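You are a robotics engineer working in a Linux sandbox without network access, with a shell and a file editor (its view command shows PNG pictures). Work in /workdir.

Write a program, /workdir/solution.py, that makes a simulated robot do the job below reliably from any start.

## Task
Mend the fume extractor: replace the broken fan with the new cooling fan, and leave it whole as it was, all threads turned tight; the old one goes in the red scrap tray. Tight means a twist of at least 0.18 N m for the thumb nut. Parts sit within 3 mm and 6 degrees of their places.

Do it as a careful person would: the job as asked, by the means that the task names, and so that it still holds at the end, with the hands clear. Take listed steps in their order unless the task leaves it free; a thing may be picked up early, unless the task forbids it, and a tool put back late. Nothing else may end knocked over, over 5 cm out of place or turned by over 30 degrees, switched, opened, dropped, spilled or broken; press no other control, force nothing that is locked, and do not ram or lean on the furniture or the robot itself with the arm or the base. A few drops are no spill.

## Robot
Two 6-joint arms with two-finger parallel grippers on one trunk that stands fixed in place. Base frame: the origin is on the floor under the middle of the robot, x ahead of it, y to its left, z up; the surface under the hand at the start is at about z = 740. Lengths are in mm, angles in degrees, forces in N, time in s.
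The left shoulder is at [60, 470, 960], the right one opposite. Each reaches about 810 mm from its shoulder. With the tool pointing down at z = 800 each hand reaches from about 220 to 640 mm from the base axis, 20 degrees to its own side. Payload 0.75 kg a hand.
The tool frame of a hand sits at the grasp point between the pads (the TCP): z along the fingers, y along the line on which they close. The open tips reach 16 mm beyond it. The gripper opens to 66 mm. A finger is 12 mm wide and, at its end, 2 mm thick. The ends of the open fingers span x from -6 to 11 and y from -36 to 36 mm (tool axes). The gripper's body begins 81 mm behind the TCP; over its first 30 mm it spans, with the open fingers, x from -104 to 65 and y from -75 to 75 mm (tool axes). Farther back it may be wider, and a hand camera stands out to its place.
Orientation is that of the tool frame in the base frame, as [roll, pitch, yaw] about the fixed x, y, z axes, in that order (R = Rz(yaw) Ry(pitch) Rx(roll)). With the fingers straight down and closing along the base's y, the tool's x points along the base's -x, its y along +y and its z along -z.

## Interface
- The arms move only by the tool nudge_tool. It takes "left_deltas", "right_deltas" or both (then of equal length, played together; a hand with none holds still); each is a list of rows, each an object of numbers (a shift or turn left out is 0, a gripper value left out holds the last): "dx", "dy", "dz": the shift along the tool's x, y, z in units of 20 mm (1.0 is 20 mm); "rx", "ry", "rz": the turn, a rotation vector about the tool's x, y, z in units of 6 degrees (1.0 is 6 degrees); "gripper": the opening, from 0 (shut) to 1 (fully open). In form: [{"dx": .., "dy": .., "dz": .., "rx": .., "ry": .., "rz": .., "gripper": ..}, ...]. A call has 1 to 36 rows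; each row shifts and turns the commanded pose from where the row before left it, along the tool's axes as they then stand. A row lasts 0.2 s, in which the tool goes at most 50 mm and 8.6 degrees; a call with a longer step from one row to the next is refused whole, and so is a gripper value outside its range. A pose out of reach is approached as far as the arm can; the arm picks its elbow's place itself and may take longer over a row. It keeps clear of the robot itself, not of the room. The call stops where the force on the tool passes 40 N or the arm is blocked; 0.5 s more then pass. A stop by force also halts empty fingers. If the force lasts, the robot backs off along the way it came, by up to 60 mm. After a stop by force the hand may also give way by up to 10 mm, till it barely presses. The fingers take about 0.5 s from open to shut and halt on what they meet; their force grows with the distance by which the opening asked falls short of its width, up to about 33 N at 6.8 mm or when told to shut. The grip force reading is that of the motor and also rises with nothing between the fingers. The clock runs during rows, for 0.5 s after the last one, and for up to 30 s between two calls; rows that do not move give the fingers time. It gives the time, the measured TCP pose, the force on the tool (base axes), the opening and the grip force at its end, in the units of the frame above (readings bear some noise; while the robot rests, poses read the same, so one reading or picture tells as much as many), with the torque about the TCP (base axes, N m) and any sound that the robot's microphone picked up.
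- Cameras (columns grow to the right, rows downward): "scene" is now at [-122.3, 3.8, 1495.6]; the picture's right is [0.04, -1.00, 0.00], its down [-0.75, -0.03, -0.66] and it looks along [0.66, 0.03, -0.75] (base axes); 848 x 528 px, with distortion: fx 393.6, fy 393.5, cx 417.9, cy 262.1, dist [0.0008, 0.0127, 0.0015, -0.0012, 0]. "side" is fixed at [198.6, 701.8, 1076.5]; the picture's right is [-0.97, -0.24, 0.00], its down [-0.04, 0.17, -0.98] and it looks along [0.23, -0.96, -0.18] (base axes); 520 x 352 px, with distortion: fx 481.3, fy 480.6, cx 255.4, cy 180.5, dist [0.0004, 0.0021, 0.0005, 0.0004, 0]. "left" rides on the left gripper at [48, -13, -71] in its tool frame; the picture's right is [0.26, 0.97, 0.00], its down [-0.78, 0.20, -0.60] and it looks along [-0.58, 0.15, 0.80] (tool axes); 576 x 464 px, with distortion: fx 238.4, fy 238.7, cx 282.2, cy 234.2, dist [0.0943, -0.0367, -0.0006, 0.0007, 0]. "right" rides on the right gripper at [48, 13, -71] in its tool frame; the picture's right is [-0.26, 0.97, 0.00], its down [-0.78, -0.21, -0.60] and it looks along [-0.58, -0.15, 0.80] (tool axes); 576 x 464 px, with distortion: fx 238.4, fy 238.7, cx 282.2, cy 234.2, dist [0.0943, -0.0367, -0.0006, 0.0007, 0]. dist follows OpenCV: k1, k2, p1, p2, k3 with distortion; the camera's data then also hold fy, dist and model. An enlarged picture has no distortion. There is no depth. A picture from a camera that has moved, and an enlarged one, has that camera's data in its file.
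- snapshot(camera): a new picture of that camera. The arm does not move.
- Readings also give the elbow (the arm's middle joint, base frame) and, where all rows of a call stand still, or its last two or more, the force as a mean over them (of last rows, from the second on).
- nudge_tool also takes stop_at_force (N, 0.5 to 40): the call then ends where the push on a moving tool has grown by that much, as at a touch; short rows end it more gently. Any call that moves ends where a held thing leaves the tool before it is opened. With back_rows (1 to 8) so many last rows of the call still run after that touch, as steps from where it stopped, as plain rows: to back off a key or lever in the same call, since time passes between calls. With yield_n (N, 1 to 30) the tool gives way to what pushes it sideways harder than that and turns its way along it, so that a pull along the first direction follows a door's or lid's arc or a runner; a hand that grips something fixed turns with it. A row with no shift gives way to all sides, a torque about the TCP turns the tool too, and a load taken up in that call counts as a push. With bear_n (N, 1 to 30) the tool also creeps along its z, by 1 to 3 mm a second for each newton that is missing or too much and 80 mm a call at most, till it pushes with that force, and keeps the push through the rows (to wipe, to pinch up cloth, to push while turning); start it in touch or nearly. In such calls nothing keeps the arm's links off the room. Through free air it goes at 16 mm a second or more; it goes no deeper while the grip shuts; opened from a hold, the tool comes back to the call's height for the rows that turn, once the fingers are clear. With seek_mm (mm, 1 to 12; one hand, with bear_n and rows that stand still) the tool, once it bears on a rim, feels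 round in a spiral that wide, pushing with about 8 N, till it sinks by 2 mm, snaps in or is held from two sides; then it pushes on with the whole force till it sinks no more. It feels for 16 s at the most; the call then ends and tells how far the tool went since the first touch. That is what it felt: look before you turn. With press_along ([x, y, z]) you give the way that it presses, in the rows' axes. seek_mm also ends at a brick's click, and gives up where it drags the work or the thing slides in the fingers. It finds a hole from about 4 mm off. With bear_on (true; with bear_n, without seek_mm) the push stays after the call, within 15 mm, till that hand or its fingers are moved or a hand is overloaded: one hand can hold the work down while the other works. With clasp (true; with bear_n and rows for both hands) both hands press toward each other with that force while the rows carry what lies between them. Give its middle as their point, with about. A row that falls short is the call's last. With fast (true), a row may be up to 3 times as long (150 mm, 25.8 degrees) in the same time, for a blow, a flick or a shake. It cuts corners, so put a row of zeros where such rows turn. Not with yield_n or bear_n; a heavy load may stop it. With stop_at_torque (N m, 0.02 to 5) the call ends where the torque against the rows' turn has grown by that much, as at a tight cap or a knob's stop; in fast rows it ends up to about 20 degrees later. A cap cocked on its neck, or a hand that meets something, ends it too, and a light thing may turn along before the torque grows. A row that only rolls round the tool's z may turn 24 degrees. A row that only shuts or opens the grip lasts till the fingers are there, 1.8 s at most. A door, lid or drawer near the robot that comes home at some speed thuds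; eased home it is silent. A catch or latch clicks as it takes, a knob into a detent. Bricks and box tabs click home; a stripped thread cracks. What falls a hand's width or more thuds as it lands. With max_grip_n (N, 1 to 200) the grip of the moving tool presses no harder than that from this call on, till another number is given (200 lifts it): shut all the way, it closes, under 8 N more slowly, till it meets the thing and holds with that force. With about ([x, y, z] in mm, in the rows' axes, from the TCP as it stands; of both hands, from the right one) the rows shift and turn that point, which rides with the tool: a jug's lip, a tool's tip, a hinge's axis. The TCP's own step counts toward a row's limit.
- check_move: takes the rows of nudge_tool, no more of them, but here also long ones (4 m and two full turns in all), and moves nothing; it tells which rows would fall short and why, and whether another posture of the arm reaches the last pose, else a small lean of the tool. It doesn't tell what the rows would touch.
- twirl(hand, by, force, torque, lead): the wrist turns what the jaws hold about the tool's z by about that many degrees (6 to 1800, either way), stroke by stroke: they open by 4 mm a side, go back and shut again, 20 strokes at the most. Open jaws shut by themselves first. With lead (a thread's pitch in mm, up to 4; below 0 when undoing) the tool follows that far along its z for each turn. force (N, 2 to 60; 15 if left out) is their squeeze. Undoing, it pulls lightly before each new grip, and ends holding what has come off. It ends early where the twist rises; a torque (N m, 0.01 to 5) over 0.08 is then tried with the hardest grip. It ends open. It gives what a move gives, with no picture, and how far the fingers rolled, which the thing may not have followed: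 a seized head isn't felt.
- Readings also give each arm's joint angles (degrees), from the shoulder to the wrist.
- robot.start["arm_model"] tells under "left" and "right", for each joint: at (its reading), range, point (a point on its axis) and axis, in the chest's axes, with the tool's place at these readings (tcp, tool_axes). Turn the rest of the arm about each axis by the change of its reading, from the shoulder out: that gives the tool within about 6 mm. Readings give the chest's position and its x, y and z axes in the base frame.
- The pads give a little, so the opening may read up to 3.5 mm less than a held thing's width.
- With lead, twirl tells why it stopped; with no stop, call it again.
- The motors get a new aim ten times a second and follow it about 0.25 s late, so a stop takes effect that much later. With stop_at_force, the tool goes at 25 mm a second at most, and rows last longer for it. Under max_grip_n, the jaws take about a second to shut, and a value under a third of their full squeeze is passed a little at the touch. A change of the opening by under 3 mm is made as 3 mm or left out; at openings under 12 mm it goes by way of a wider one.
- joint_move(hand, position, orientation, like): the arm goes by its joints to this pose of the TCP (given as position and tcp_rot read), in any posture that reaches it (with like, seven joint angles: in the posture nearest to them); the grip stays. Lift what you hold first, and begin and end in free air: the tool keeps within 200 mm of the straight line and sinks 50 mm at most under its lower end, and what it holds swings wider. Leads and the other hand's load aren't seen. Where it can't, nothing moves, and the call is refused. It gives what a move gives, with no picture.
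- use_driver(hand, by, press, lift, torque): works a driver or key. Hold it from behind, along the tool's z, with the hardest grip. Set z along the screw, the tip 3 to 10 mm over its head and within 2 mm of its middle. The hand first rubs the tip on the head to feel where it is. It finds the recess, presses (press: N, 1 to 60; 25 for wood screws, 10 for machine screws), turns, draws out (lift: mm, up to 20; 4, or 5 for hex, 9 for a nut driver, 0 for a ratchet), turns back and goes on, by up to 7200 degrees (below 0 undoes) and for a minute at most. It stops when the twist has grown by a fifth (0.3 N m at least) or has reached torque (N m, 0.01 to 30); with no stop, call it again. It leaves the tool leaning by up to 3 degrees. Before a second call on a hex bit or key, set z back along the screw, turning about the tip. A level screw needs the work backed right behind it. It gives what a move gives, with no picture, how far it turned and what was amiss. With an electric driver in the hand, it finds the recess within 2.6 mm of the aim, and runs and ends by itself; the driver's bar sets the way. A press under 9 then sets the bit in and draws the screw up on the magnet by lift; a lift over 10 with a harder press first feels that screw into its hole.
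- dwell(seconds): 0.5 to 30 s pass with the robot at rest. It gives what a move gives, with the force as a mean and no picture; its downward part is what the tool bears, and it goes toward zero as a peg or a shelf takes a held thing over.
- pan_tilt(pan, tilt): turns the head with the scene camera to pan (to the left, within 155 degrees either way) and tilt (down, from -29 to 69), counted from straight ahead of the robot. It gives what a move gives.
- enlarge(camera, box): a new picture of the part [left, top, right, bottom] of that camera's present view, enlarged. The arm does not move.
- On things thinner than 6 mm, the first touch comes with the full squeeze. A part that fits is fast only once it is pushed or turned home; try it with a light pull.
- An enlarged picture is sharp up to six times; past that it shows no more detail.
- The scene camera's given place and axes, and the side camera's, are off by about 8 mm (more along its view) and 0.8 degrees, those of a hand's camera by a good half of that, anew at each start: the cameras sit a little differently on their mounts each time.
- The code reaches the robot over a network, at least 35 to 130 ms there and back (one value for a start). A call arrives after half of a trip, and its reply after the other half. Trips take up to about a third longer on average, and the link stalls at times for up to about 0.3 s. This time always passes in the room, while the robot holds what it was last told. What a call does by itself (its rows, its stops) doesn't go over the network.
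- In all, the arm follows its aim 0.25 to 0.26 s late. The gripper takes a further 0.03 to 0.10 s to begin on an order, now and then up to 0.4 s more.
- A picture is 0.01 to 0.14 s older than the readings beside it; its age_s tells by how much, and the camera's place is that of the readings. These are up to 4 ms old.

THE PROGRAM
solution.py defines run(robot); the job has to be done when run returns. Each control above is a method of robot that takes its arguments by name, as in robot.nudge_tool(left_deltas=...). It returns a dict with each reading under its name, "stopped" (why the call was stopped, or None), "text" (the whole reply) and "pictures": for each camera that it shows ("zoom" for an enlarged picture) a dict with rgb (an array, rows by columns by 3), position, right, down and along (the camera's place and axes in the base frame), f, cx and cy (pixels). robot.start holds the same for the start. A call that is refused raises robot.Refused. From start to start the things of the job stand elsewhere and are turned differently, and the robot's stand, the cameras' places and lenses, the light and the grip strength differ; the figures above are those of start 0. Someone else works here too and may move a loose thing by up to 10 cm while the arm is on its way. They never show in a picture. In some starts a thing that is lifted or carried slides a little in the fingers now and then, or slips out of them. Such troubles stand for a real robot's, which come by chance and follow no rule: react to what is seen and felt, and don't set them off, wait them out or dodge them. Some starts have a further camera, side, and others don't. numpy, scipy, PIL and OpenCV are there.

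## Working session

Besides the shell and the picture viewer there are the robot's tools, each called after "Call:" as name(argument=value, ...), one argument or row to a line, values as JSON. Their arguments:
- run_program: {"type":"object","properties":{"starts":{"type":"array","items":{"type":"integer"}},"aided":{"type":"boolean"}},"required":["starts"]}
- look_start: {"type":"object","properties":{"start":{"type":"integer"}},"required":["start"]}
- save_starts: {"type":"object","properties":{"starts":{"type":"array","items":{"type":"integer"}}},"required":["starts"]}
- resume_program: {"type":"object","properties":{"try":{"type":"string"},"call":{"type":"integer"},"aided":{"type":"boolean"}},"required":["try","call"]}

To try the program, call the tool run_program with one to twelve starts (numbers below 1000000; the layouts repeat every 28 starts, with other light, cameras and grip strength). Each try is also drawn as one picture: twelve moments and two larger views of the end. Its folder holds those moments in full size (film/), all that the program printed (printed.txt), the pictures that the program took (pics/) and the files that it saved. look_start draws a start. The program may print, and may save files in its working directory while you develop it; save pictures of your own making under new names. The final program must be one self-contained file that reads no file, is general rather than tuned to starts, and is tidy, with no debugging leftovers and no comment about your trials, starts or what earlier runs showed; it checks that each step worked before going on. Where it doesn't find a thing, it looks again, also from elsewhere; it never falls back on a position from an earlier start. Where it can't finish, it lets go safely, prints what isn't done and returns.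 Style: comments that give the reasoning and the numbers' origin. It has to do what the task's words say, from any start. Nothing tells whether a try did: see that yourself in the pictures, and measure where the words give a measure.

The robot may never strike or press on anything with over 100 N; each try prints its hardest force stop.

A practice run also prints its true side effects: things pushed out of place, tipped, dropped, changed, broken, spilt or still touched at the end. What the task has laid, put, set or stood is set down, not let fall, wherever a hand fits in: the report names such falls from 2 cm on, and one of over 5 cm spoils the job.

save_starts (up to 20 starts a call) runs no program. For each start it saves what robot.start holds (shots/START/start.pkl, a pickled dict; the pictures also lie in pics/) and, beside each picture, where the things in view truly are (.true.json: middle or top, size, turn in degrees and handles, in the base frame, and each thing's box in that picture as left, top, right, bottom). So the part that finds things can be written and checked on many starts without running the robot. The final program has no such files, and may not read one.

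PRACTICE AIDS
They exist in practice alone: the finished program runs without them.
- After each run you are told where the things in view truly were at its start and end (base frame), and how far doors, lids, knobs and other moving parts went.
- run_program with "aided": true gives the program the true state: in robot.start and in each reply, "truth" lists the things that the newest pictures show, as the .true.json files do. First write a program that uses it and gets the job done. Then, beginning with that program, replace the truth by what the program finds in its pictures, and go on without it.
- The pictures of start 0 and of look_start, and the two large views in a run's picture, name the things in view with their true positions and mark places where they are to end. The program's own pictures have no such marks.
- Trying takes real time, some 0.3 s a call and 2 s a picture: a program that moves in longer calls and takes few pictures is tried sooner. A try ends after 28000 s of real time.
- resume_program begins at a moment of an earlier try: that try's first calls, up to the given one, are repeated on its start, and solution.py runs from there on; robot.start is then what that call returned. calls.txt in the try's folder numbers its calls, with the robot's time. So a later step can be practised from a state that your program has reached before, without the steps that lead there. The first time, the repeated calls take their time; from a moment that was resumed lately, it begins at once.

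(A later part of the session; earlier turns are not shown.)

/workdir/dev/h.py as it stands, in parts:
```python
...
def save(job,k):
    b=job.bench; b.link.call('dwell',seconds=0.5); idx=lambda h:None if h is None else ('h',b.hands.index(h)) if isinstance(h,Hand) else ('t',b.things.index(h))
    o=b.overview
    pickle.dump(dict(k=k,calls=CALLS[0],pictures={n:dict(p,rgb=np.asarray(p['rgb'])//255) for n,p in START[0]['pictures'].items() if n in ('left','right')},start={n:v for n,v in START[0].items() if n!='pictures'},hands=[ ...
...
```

```bash
cd /workdir; n=$(grep -n "does not go on its pins" solution.py | head -1 | cut -d: -f1); sed -n "$((n-130)),$((n+70))p" solution.py
```

```text
        thing.blocked = 0
        hand.play([hand.rest(), self.width(thing) - SQUEEZE], max_grip_n=FIRM)
        if not self.holds(hand, thing):
            raise Trouble(f"the fingers did not close on the {thing.name}")
        thing.put(hand, inv(hand.pose()) @ thing.pose())
        root.doubt = np.maximum(root.doubt, [1, 1, 0, 0, 0, 1])

    def gripped(self, thing):
        """What is between the fingers: of the whole extractor, its cover."""
        return self.bench.stack if thing is self.bench.base else thing

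    def width(self, thing):
        return 2 * self.gripped(thing).half[1]

    def holds(self, hand, thing):
        """The pads give a little, so the gap may read 3.5 mm less than the thing's width."""
        return -4 < hand.gap() - self.width(thing) < 2.5

    def lift(self, hand, height):
        """Straight up and slowly, to clear pegs and studs."""
        hand.move(shift(z=height) @ hand.pose(), step=4, force=UP * 0.5)

    def sinks_to(self, hand, goal):
        hand.move(goal, step=3, force=TOUCHING)
        return hand.miss(goal)[2] < 6

    def release(self, hand, thing, host=None):
        """Open and go up till the fingers are clear."""
        bench = self.bench
        pose = thing.pose()
        hand.play([hand.rest(), self.plan.opening(thing)])
        if host is None:
            bench.lay(thing, pose, 2)
        else:
            thing.put(host, inv(host.pose()) @ pose)
            thing.fallen = False
            host.doubt = np.maximum(host.doubt, [1, 1, 0, 0, 0, 1])
        hand.move(shift(z=thing.top() + TIP + 12 - hand.pose()[2, 3]) @ hand.pose(), step=7, force=TOUCHING)

    def pick(self, thing, stop, lean=36):
        """Take the thing so that it can be left at the stop with no more lean, if need be by way of free spots.

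        Gives the hand and the pose that was chosen at the stop."""
        grips = self.plan.grips(thing, lean)
        for _ in range(4):
            choice = self.plan.fetch(thing, grips, stop)
            if choice is not None:
                return self.take(thing, *choice)
            if thing.host is None and thing.period != 180 and not self.plan.can_take(thing):
                self.bench.drop(thing)  # so that it is drawn clear like a fallen thing
                raise Trouble(f"the fingers have no room at the {thing.name}")
            self.set_down(*self.take(thing, *self.plan.relay(thing, grips, stop)))
        raise Trouble(f"the {thing.name} gets no nearer to its place")

    def take(self, thing, hand, grip, poses):
        on_studs = thing.fallen or thing.period == 180 and thing.host is self.bench.base  # or may be
        self.grasp(hand, thing, poses[0] @ grip)
        self.lift(hand, 68 if on_studs else 16)
        self.bench.look(hand)
        return hand, poses[1]

    def put_aside(self, hand, looking=True):
        """Set the hand's load down on the nearest free spot, if need be the way that it lay before."""
        thing = self.bench.load(hand)
        for stop in (self.plan.aside(thing), self.plan.free_spots(thing, thing.pose()[:3, 3])):
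            choice = self.plan.choose(thing, [inv(thing.local)], stop, hands=[hand])
            if choice is not None:
                return self.set_down(hand, choice[2][0], stop.host, looking)
        raise Trouble(f"there is no room for the {thing.name}")

    def move_aside(self, thing, lean=36):
        stop = self.plan.aside(thing)
        # A layer hides the pile from the camera, and a thing that is being turned over tumbles once it is let go.
        self.set_down(*self.pick(thing, stop, lean), stop.host, looking=stop.host is None and not thing.fallen)

    def set_down(self, hand, pose, host=None, looking=True):
        """Leave the hand's load at this pose on the board, in the tray or on a pile."""
        bench, thing = self.bench, self.bench.load(hand)
        local = pose if host is None else inv(host.pose()) @ pose

        def at(height):
            return shift(z=height) @ (local if host is None else host.pose() @ local) @ inv(thing.local)
        self.travel(hand, at(25 if looking and host is None else 55))
        if looking:
            bench.look(hand, host)
            hand.move(at(8), step=8)
        for height in [-3] if looking else range(46, -4, -7):  # by feel, in steps that can't press hard
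            if not self.sinks_to(hand, at(height)):
                break
        self.release(hand, thing, host)
        if looking:
            view = bench.look(hand, thing.root())
            if host is not None:
                bench.measure(view, thing, [5, 5, 3, 3, 3, 5], reach=10)

    def land(self, hand, seat, top, observe, depth=3.5):
        """Lower the load onto pins whose tips are `top` mm over its seat, till it is about `depth` mm on them.

        Their tips guide it from about 1 mm off. Where it stays up, the soft arm presses with about 8 N,
        and the next try aims a little aside, since the cameras may be out by as much."""
        base, thing = self.bench.base, self.bench.load(hand)
        ends = np.outer(SIDES, [0.8 * thing.half[0] * bool(thing.period), 0, 0])

        def tips():
            return base.pose() @ shift(*aside, top) @ seat

        def offsets():
            return apply(inv(tips()) @ thing.pose(), ends) - ends

        def is_on():
            observe()
            return offsets()[:, 2].max() < 1.5 - depth
        for k in range(12):
            aside = 0.6 * np.sqrt(k) * np.array([np.cos(2.4 * k), np.sin(2.4 * k)])  # evenly over a disc 4 mm wide
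            hand.place(shift(z=5) @ tips() @ inv(thing.local), step=4, within=2, height=2.5, tries=2)
            for _ in range(5):
                observe()
                if np.linalg.norm(offsets()[:, :2], axis=1).max() < 0.8:
                    break
                hand.trim(thing.pose(), tips())
            for _ in range(int((offsets()[:, 2].mean() + 10) / 1.5)):
                if offsets()[:, 2].mean() > -depth:
                    hand.trim(thing.pose(), tips(), sink=1.5)
            if is_on():
                return
            if thing.period != 180:  # the cover would swing in the fingers once one end had found its stud
                hand.seek()
                if is_on():
                    return
            hand.move(shift(z=7 - offsets()[:, 2].min()) @ hand.pose(), step=3, force=TOUCHING)
        raise Trouble(f"the {thing.name} does not go on its pins")

    # -- sliding the extractor

    def slide(self, goal):
        """At 10 N it is too heavy to carry, so it is slid, with 6 N of its weight taken off its rubber feet."""
        bench, base = self.bench, self.bench.base
        choice = self.plan.slide_plan(goal)
        if choice is None:
            raise Trouble("the extractor can't be slid to its place")
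        hand, grip = choice
        self.grasp(hand, base, base.pose() @ grip)
        pull = 3.0
        for _ in range(6):
            start = levelled(base.pose(), BOARD_Z)
            if near(start, goal, 8, 6):
                break
            way = goal[:3, 3] - start[:3, 3]
            count = int(max(norm(way) / 5, angle_of(inv(start) @ goal) / 2.5)) + 1
            hand.move(*(between(start, goal, k / count) @ inv(base.local) for k in range(1, count + 1)),
                      force=min(pull, norm(way) / 1.5) * unit(way) + 6 * UP)
            # The soft arm stops 2.5 mm short for each newton that is missing.
            pull = np.clip(pull + (goal - base.pose())[:3, 3] @ unit(way) / 2.5, 0, 14)
        self.release(hand, base)
        bench.lay(base, base.pose(), 6)
        bench.look(hand, base, within=30)

    def make_room(self):
        """Bring the extractor within reach, and the new fan out of its way first if it has to be."""
        bench, fan = self.bench, self.bench.new_fan
        for _ in range(5):
            goal = self.plan.working_pose()
            if goal is None:
                self.set_down(*self.pick(fan, self.plan.free_spots(fan, (bench.tray.pose()[:3, 3] + fan.pose()[:3, 3]) / 2)))
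            elif near(bench.base.pose(), goal, 10, 8):
                return
            else:
                self.slide(goal)
        raise Trouble("the extractor could not be brought within reach")

    def slide_home(self):
        for _ in range(4):
            self.survey(self.bench.base)
            if near(self.bench.base.pose(), self.home, 22, 12):  # 50 mm and 30 degrees would be out of place
                return
            self.slide(self.home)
        raise Trouble("the extractor did not slide back")

    # -- the nuts

    def nut_hand(self, side):
        tool = self.bench.base.pose() @ nut_seat(side) @ NUT_GRIP
        return max(self.bench.hands, key=lambda hand: hand.slack(tool))

    def stroke_start(self, hand, nut, angle):
        """The tool on the nut, rolled back by half of the coming stroke."""
        tool = levelled(nut.pose(), nut.pose()[2, 3]) @ NUT_GRIP
        return upright(nut.pose()[:3, 3], hand.bearing(tool) + angle / 2) @ NUT_GRIP

    def nut_lift(self, hand, side, turned=True):
        """Look how many mm the nut stands above the grille.

        The camera tells the way to the nut far better than its distance. So the line of sight is cut
        with the nut's known height before it is turned, which tells where its stud is, and later with that stud."""
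        bench, base, nut = self.bench, self.bench.base, self.bench.nuts[side]
        base.doubt = np.maximum(base.doubt, [4, 4, 0, 0, 0, 3])  # a stroke may have shifted it
        view, before, seat = bench.look(hand, base), nut.local[:3, 3], nut_seat(side)[:3, 3]
        bench.measure(view, nut, [1.5, 1.5, 3, 0.5, 0.5, 0])
        eye = (inv(base.pose()) @ view.pose)[:3, 3] - NUT_H * UP
        ray = (nut.local[:3, 3] - eye) / (nut.local[2, 3] - eye[2])  # per mm of height
        height = eye[2] + (before - eye)[:2] @ ray[:2] / (ray[:2] @ ray[:2]) if turned else before[2]
```

```bash
cd /workdir; cut -c1-60 runs/083_start417/calls.txt | sed -n 255,620p | grep -v -E "nudge_tool" | tr '\n' ';' | cut -c1-4000; echo; ls runs/083_start417/pics | grep png | tr '\n' ' '; grep -n "def put_cover\|def cover_on\|\.land(" solution.py
```

```text
255 462.2 s enlarge;267 475.6 s enlarge;268 475.7 s enlarge;271 480.6 s enlarge;272 480.7 s enlarge;282 492.1 s enlarge;283 492.2 s enlarge;286 496.8 s enlarge;287 496.9 s enlarge;297 508.3 s enlarge;298 508.4 s enlarge;301 512.5 s enlarge;302 512.6 s enlarge;312 523.8 s enlarge;313 523.9 s enlarge;316 528.0 s enlarge;317 528.1 s enlarge;328 540.5 s enlarge;329 540.6 s enlarge;332 544.5 s enlarge;333 544.6 s enlarge;343 555.8 s enlarge;344 555.9 s enlarge;348 560.7 s enlarge;349 560.8 s enlarge;351 564.0 s enlarge;352 564.1 s enlarge;362 574.8 s enlarge;363 574.9 s enlarge;366 579.4 s enlarge;367 579.5 s enlarge;369 582.0 s enlarge;370 582.1 s enlarge;372 585.1 s enlarge;373 585.2 s enlarge;375 588.1 s enlarge;376 588.2 s enlarge;378 591.5 s enlarge;379 591.6 s enlarge;394 608.3 s enlarge;395 608.4 s enlarge;398 613.4 s enlarge;399 613.5 s enlarge;401 616.5 s enlarge;402 616.6 s enlarge;412 628.0 s enlarge;413 628.1 s enlarge;416 632.5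 s enlarge;417 632.6 s enlarge;419 635.9 s enlarge;420 636.0 s enlarge;431 648.3 s enlarge;432 648.4 s enlarge;435 652.3 s enlarge;436 652.4 s enlarge;446 663.5 s enlarge;447 663.7 s enlarge;451 672.1 s joint_move;453 677.9 s snapshot;454 678.0 s enlarge;468 703.6 s joint_move;469 703.7 s enlarge;472 709.4 s snapshot;474 711.4 s snapshot;476 713.2 s snapshot;480 718.4 s snapshot;484 727.2 s enlarge;485 727.3 s enlarge;488 731.6 s enlarge;489 731.7 s enlarge;491 734.4 s enlarge;492 734.5 s enlarge;494 737.1 s enlarge;495 737.2 s enlarge;497 739.6 s enlarge;498 739.7 s enlarge;505 747.2 s enlarge;506 747.3 s enlarge;512 761.1 s joint_move;515 766.6 s snapshot;517 768.7 s snapshot;521 773.2 s snapshot;523 776.7 s snapshot;525 778.9 s snapshot;527 781.0 s snapshot;529 782.5 s snapshot;531 784.1 s snapshot;540 792.7 s snapshot;545 801.9 s snapshot;547 804.1 s snapshot;551 814.2 s snapshot;554 822.8 s snapshot;558 832.6 s snapshot;561 841.2 s snapshot;566 852.9 s snapshot;594 883.3 s snapshot;

000_left.png 000_right.png 000_scene.png 000_side.png 009_scene.png 010_zoom.png 011_zoom.png 013_zoom.png 014_left.png 019_zoom.png 020_right.png 024_zoom.png 028_left.png 030_left.png 032_left.png 043_left.png 049_right.png 052_right.png 058_right.png 063_right.png 068_right.png 071_right.png 076_right.png 081_right.png 085_right.png 090_right.png 094_right.png 099_right.png 105_right.png 110_right.png 115_left.png 117_left.png 121_left.png 125_left.png 128_left.png 131_left.png 135_left.png 139_left.png 143_left.png 147_left.png 150_left.png 155_left.png 160_left.png 165_left.png 170_left.png 173_left.png 175_left.png 178_left.png 182_left.png 185_left.png 191_left.png 194_zoom.png 197_right.png 199_right.png 204_right.png 207_right.png 212_right.png 216_right.png 218_right.png 222_right.png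 225_right.png 227_right.png 230_right.png 232_right.png 234_right.png 236_right.png 238_right.png 247_right.png 251_right.png 257_left.png 259_left.png 261_left.png 265_left.png 270_zoom.png 271_zoom.png 273_zoom.png 274_zoom.png 276_zoom.png 277_zoom.png 287_zoom.png 288_zoom.png 290_zoom.png 291_zoom.png 304_zoom.png 305_zoom.png 308_zoom.png 309_zoom.png 320_zoom.png 321_zoom.png 324_zoom.png 325_zoom.png 335_zoom.png 336_zoom.png 339_zoom.png 340_zoom.png 351_zoom.png 352_zoom.png 355_zoom.png 356_zoom.png 367_zoom.png 368_zoom.png 372_zoom.png 373_zoom.png 383_zoom.png 384_zoom.png 388_zoom.png 389_zoom.png 391_zoom.png 392_zoom.png 403_zoom.png 404_zoom.png 407_zoom.png 408_zoom.png 410_zoom.png 411_zoom.png 413_zoom.png 414_zoom.png 416_zoom.png 417_zoom.png 419_zoom.png 420_zoom.png 436_zoom.png 437_zoom.png 440_zoom.png 441_zoom.png 443_zoom.png 444_zoom.png 454_zoom.png 455_zoom.png 458_zoom.png 459_zoom.png 462_zoom.png 463_zoom.png 474_zoom.png 475_zoom.png 478_zoom.png 479_zoom.png 489_zoom.png 490_zoom.png 497_left.png 498_zoom.png 513_zoom.png 517_left.png 519_left.png 521_left.png 525_left.png 529_zoom.png 530_zoom.png 533_zoom.png 534_zoom.png 536_zoom.png 537_zoom.png 539_zoom.png 540_zoom.png 542_zoom.png 543_zoom.png 551_zoom.png 552_zoom.png 561_left.png 563_left.png 567_left.png 569_left.png 571_left.png 573_left.png 575_left.png 577_left.png 587_left.png 592_left.png 594_left.png 598_left.png 601_left.png 606_left.png 609_left.png 614_left.png 643_left.png 671_left.png 690_left.png 696_right.png 698_right.png 702_right.png 704_right.png 706_right.png 708_right.png 716_right.png 721_right.png 723_right.png 727_right.png 732_right.png 737_right.png 742_right.png 746_right.png 776_right.png 804_right.png 824_right.png 829_zoom.png 832_left.png 834_left.png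 836_left.png 844_left.png 847_zoom.png 848_zoom.png 849_zoom.png 850_zoom.png 851_zoom.png 852_zoom.png 2115:        self.land(hand, seat, STUD_TOP - DECK_Z - STACK_H, lambda: bench.look(hand, base), depth=4.7)  # of 6.2 to the thread
2206:        self.land(hand, seat, 6, lambda: bench.look(hand, base))  # the pegs are 6 mm high
2246:            self.land(hand, piece.seat, top, lambda: self.watch_cover(piece))
```

View /workdir/runs/083_start417/film.png

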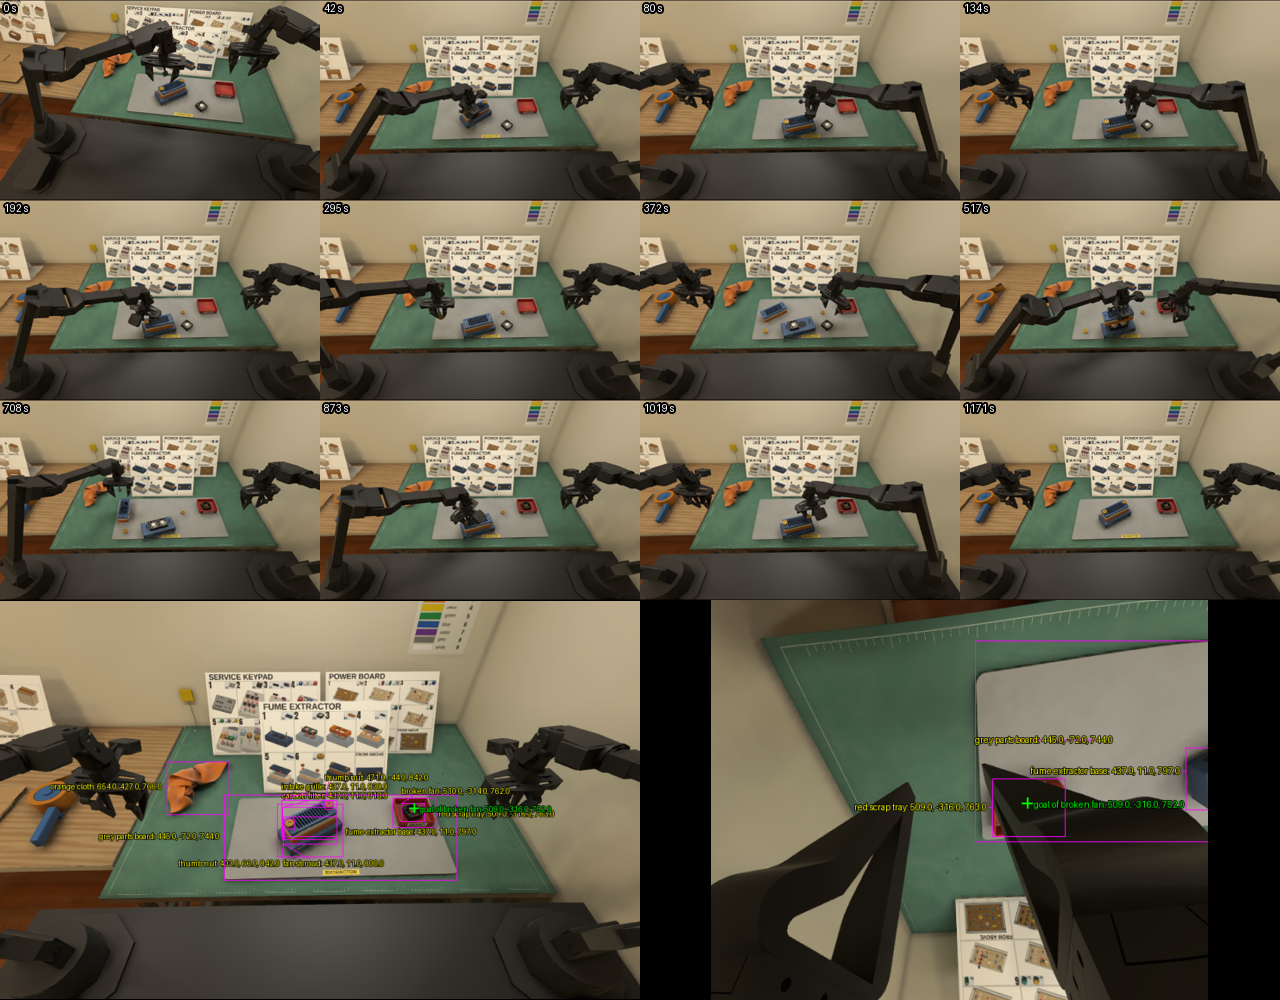

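```bash
cd /workdir; python3 - <<'E'
from PIL import Image, ImageDraw
d='runs/083_start417/pics/'
ns=[276,277,287,288,304,305,351,352,403,404,436,437,489,490,542,543,551,552]
W,H=520,340
M=Image.new('RGB',(W*4,H*5))
for i,n in enumerate(ns):
    im=Image.open(f'{d}{n:03d}_zoom.png').convert('RGB'); im.thumbnail((W,H))
    ImageDraw.Draw(im).text((4,4),str(n),fill=(255,255,0))
    M.paste(im,((i%4)*W,(i//4)*H))
M.save('/tmp/m417.png')
E
sed -n 2208,2275p solution.py
```

```text
        self.release(hand, fan, base)
        bench.measure(bench.look(hand, base, without=fan), fan, [3, 3, 4, 4, 4, 4])
        off = inv(seat) @ fan.local
        if norm(off[:3, 3]) > 2 or angle_of(off) > 4:
            raise Trouble("the new fan does not sit on its pegs")
        fan.local = seat

    def watch_cover(self, piece):
        """The cover hides the base from its own hand's camera, so two other cameras compare them.

        Neither tells distance well, but they look from different sides."""
        bench, base = self.bench, self.bench.base
        hand, guess = piece.host, piece.pose()
        points = [apply(t.pose(), [(x * t.half[0], y * t.half[1], z) for x, y in SQUARE for z in (0, 50)]) for t in (base, piece)]
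        information, pull = [], []
        for view, tilt in ((bench.scene_view(points), 0.15), (bench.other(hand).close_view(points), 3)):
            hiders = view.hiders + [(make_jaws(hand.gap()).joined(GRIPPER), inv(view.pose) @ hand.pose())]
            fit = sight(bench.masked(view, hiders, base), base.shape(True), base.shape(), base.pose(), 20, [10, 10, 10, tilt, tilt, 3])
            if fit.share > GOOD_FIT:
                view.pose = base.pose() @ inv(fit.pose) @ view.pose
                fit = sight(bench.masked(view, hiders, piece), piece.shape(True), piece.shape(), guess, 8, [4, 4, 4, 3, 3, 3])
            if fit.share > GOOD_FIT:
                information.append(fit.information)
                pull.append(fit.information @ twist(inv(guess) @ fit.pose))
        if not information:
            raise Trouble(f"the {piece.name} can't be made out from the side")
        stiffness = np.diag(1 / np.r_[5, 5, 2, np.radians([3, 3, 3])] ** 2)
        piece.local = piece.local @ untwist(np.linalg.solve(sum(information) + stiffness, sum(pull)))

    def put_on_studs(self, piece):
        bench, base, top = self.bench, self.bench.base, STUD_TOP - piece.seat[2, 3]
        hand, pose = self.pick(piece, Stop([base.pose() @ piece.seat], base), lean=23)
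        self.travel(hand, pose @ shift(z=top + 17) @ inv(piece.local))
        watcher, (x, y) = bench.other(hand), pose[:2, 3]
        post = self.lookout(watcher, x - 30, y * watcher.side + 270, pose) @ shift(z=20) @ turn("y", -6)
        watcher.move(watcher.drawn_in(post, SLACK), step=40)
        for _ in range(3):
            self.watch_cover(piece)
            self.land(hand, piece.seat, top, lambda: self.watch_cover(piece))
            # From here the studs guide it, and a correction would only jam it. Their play lets the
            # shroud's rim catch on the fans, so it first goes just past their tops.
            seated = shift(z=pose[2, 3] - piece.pose()[2, 3]) @ hand.pose()
            if all(self.sinks_to(hand, shift(z=height) @ seated) for height in (FAN_H - 10, -2)):
                self.release(hand, piece, base)
                piece.local = piece.seat
                return
            self.lift(hand, top + 9 - hand.miss(seated)[2])
        raise Trouble(f"the {piece.name} does not go down on the studs")

    def close_cover(self):
        for piece in self.bench.cover()[::-1]:
            if piece.host is not self.bench.base:
                self.put_on_studs(piece)
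        self.bench.cover()

    # -- what has fallen

    def likely_places(self):
        """Where the things fell, then where the scene camera shows their colours."""
        bench = self.bench
        yield from (thing.middle() for thing in bench.fallen())
        for thing in bench.fallen():
            yield from bench.patches(bench.unlike(self.whole_view(), thing), thing)[:3]

    def find_fallen(self):
        """Look closely and from several sides till some of the fallen things show; others may lie under them."""
        bench, visited, seen = self.bench, [], []
        for place in self.likely_places():
```

View /tmp/m417.png

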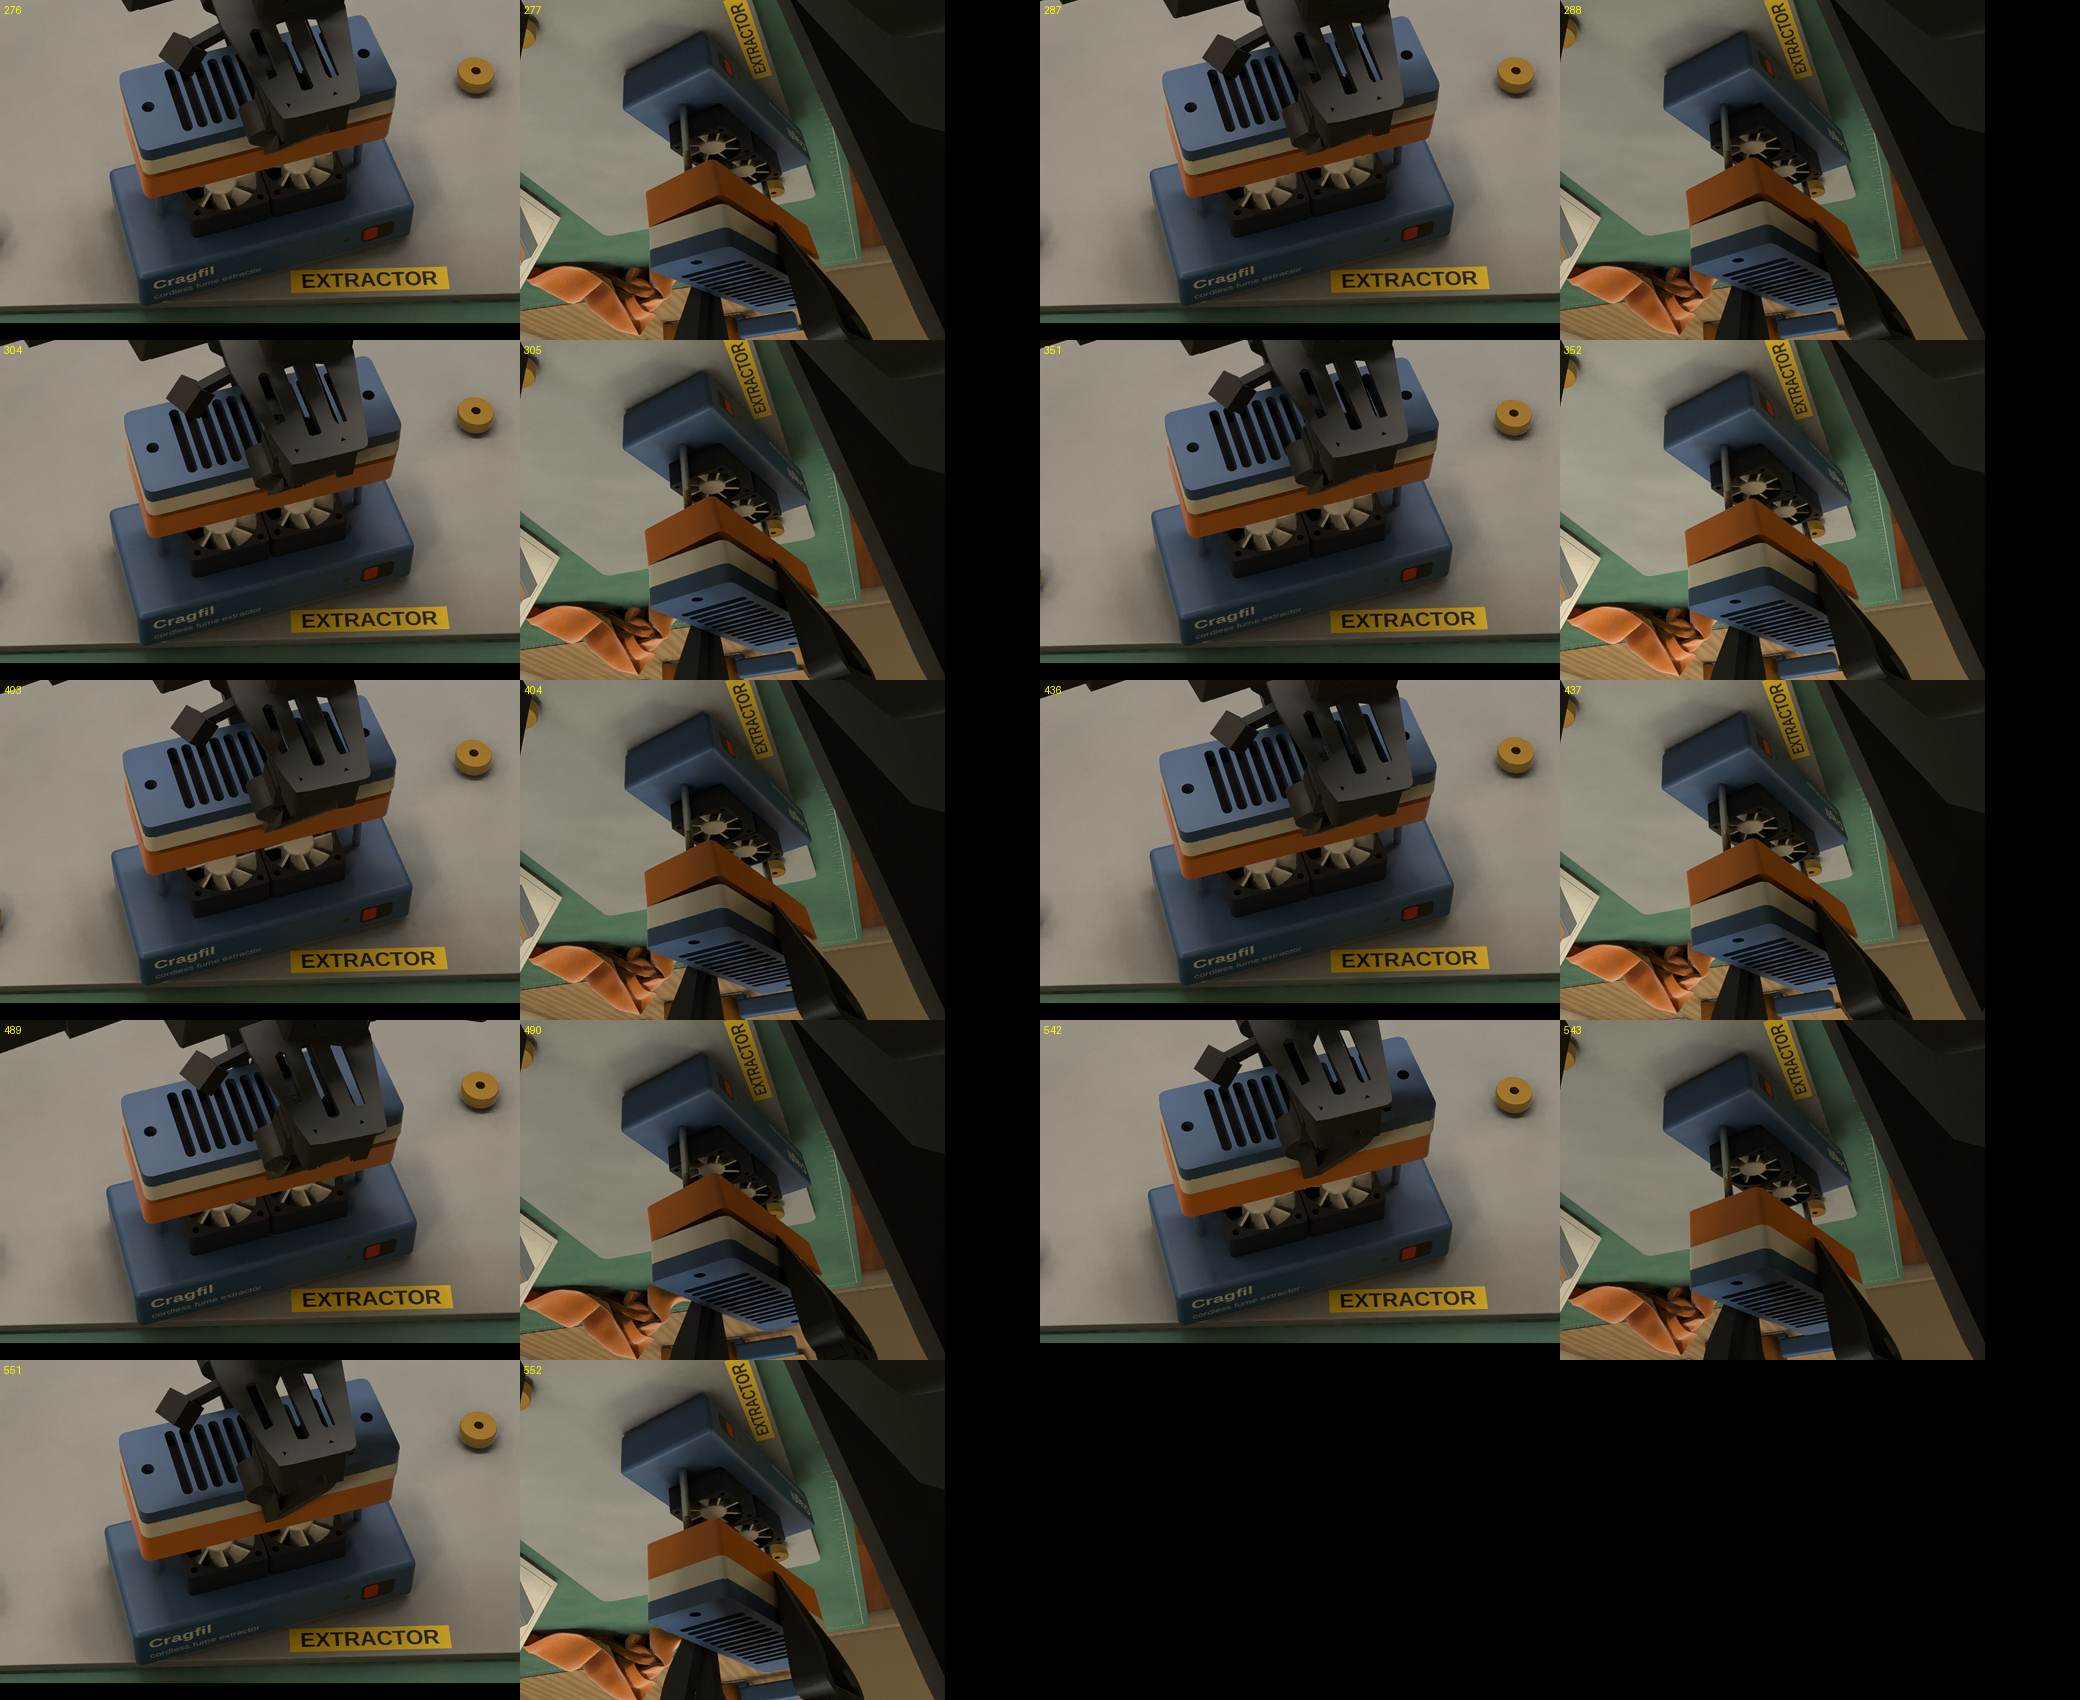

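```bash
cd /workdir; sed -n 1,30p solution.py; echo ...; grep -n -i -E "#.*(trial|start [0-9]|earlier|showed|practice|debug|todo|tuned|runs? )" solution.py; grep -n "print(" solution.py; python3 -m pyflakes solution.py 2>/dev/null; tail -45 solution.py; cmp solution.py runs/083_start423/solution.py && echo "identical to the tested file"
```

```text
"""Mend the fume extractor: replace its broken fan with the new one.

The nuts are unscrewed, the cover (shroud, filter and grille) is lifted off in one piece, the broken
fan goes to the scrap tray, the new one onto its pegs, and cover and nuts go back on.

The arms' readings are some millimetres and degrees out, and the parts fit to about one millimetre.
So every thing has a model of its edges, which is fitted to the pictures before each touch; the same
fits correct the readings. Each step checks its result, and after trouble the robot stands back,
looks where things are now, sets right what has fallen, and does the step again.
"""
import contextlib
import itertools

import cv2
import numpy as np
from scipy.spatial import ConvexHull
from scipy.spatial.transform import Rotation

# ----------------------------------------------------------------------------------------------
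# Frames. A pose is a 4 x 4 matrix; lengths are in mm, angles in degrees unless a name says "rad".
# ----------------------------------------------------------------------------------------------


def frame(rot=None, pos=(0, 0, 0)):
    T = np.eye(4)
    if rot is not None:
        T[:3, :3] = rot
    T[:3, 3] = pos
    return T

...
1272:            # One picture tells a nut's distance only to 2 mm. So it adds to the earlier ones, and the rim at the pads counts too.
1790:                print(f"Looking from elsewhere, since {trouble}.")
2079:            print(f"Taking hold of the nut anew, since {trouble}.")
2285:                    print(f"Looking from elsewhere, since {trouble}.")
2358:                print(f"The {thing.name} has slipped out of the hand.")
2407:                print(f"Try {tried + 1} failed, since {trouble}.")
2415:                print(f"The hands may not be clear, since {trouble}.")
2441:            print("Not done: " + "; ".join(name for name, _ in steps[done:]) + ".")
2443:    print("The extractor is mended and the broken fan lies in the scrap tray.")
        for tried in range(TRIES):
            try:
                if tried:
                    self.stand_back()
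                if tried and self.home is not None:
                    self.recover()
                return step()
            except FAILURES as trouble:
                print(f"Try {tried + 1} failed, since {trouble}.")
        raise Trouble(f"{TRIES} tries failed")

    def give_up(self):
        for step in (self.stand_back, self.empty_hands):
            try:
                step()
            except FAILURES as trouble:
                print(f"The hands may not be clear, since {trouble}.")

    def steps(self):
        return [("find the things", self.get_ready),
                ("bring the extractor within reach", self.make_room),
                ("take off the first nut", lambda: self.unscrew(-1)),
                ("take off the second nut", lambda: self.unscrew(1)),
                ("lift off the cover", self.open_cover),
                ("find the broken fan", self.find_broken),
                ("put the broken fan in the scrap tray", self.scrap_fan),
                ("fit the new fan", self.fit_fan),
                ("put the cover back", self.close_cover),
                ("screw on the first nut", lambda: self.screw_on(1)),
                ("screw on the second nut", lambda: self.screw_on(-1)),
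                ("slide the extractor back", self.slide_home),
                ("check the work", self.check_work)]


def run(robot):
    job = Job(robot)
    steps = job.steps()
    for done, (_, step) in enumerate(steps):
        try:
            job.attempt(step)
        except Trouble:
            job.give_up()
            print("Not done: " + "; ".join(name for name, _ in steps[done:]) + ".")
            return
    print("The extractor is mended and the broken fan lies in the scrap tray.")
identical to the tested file
```

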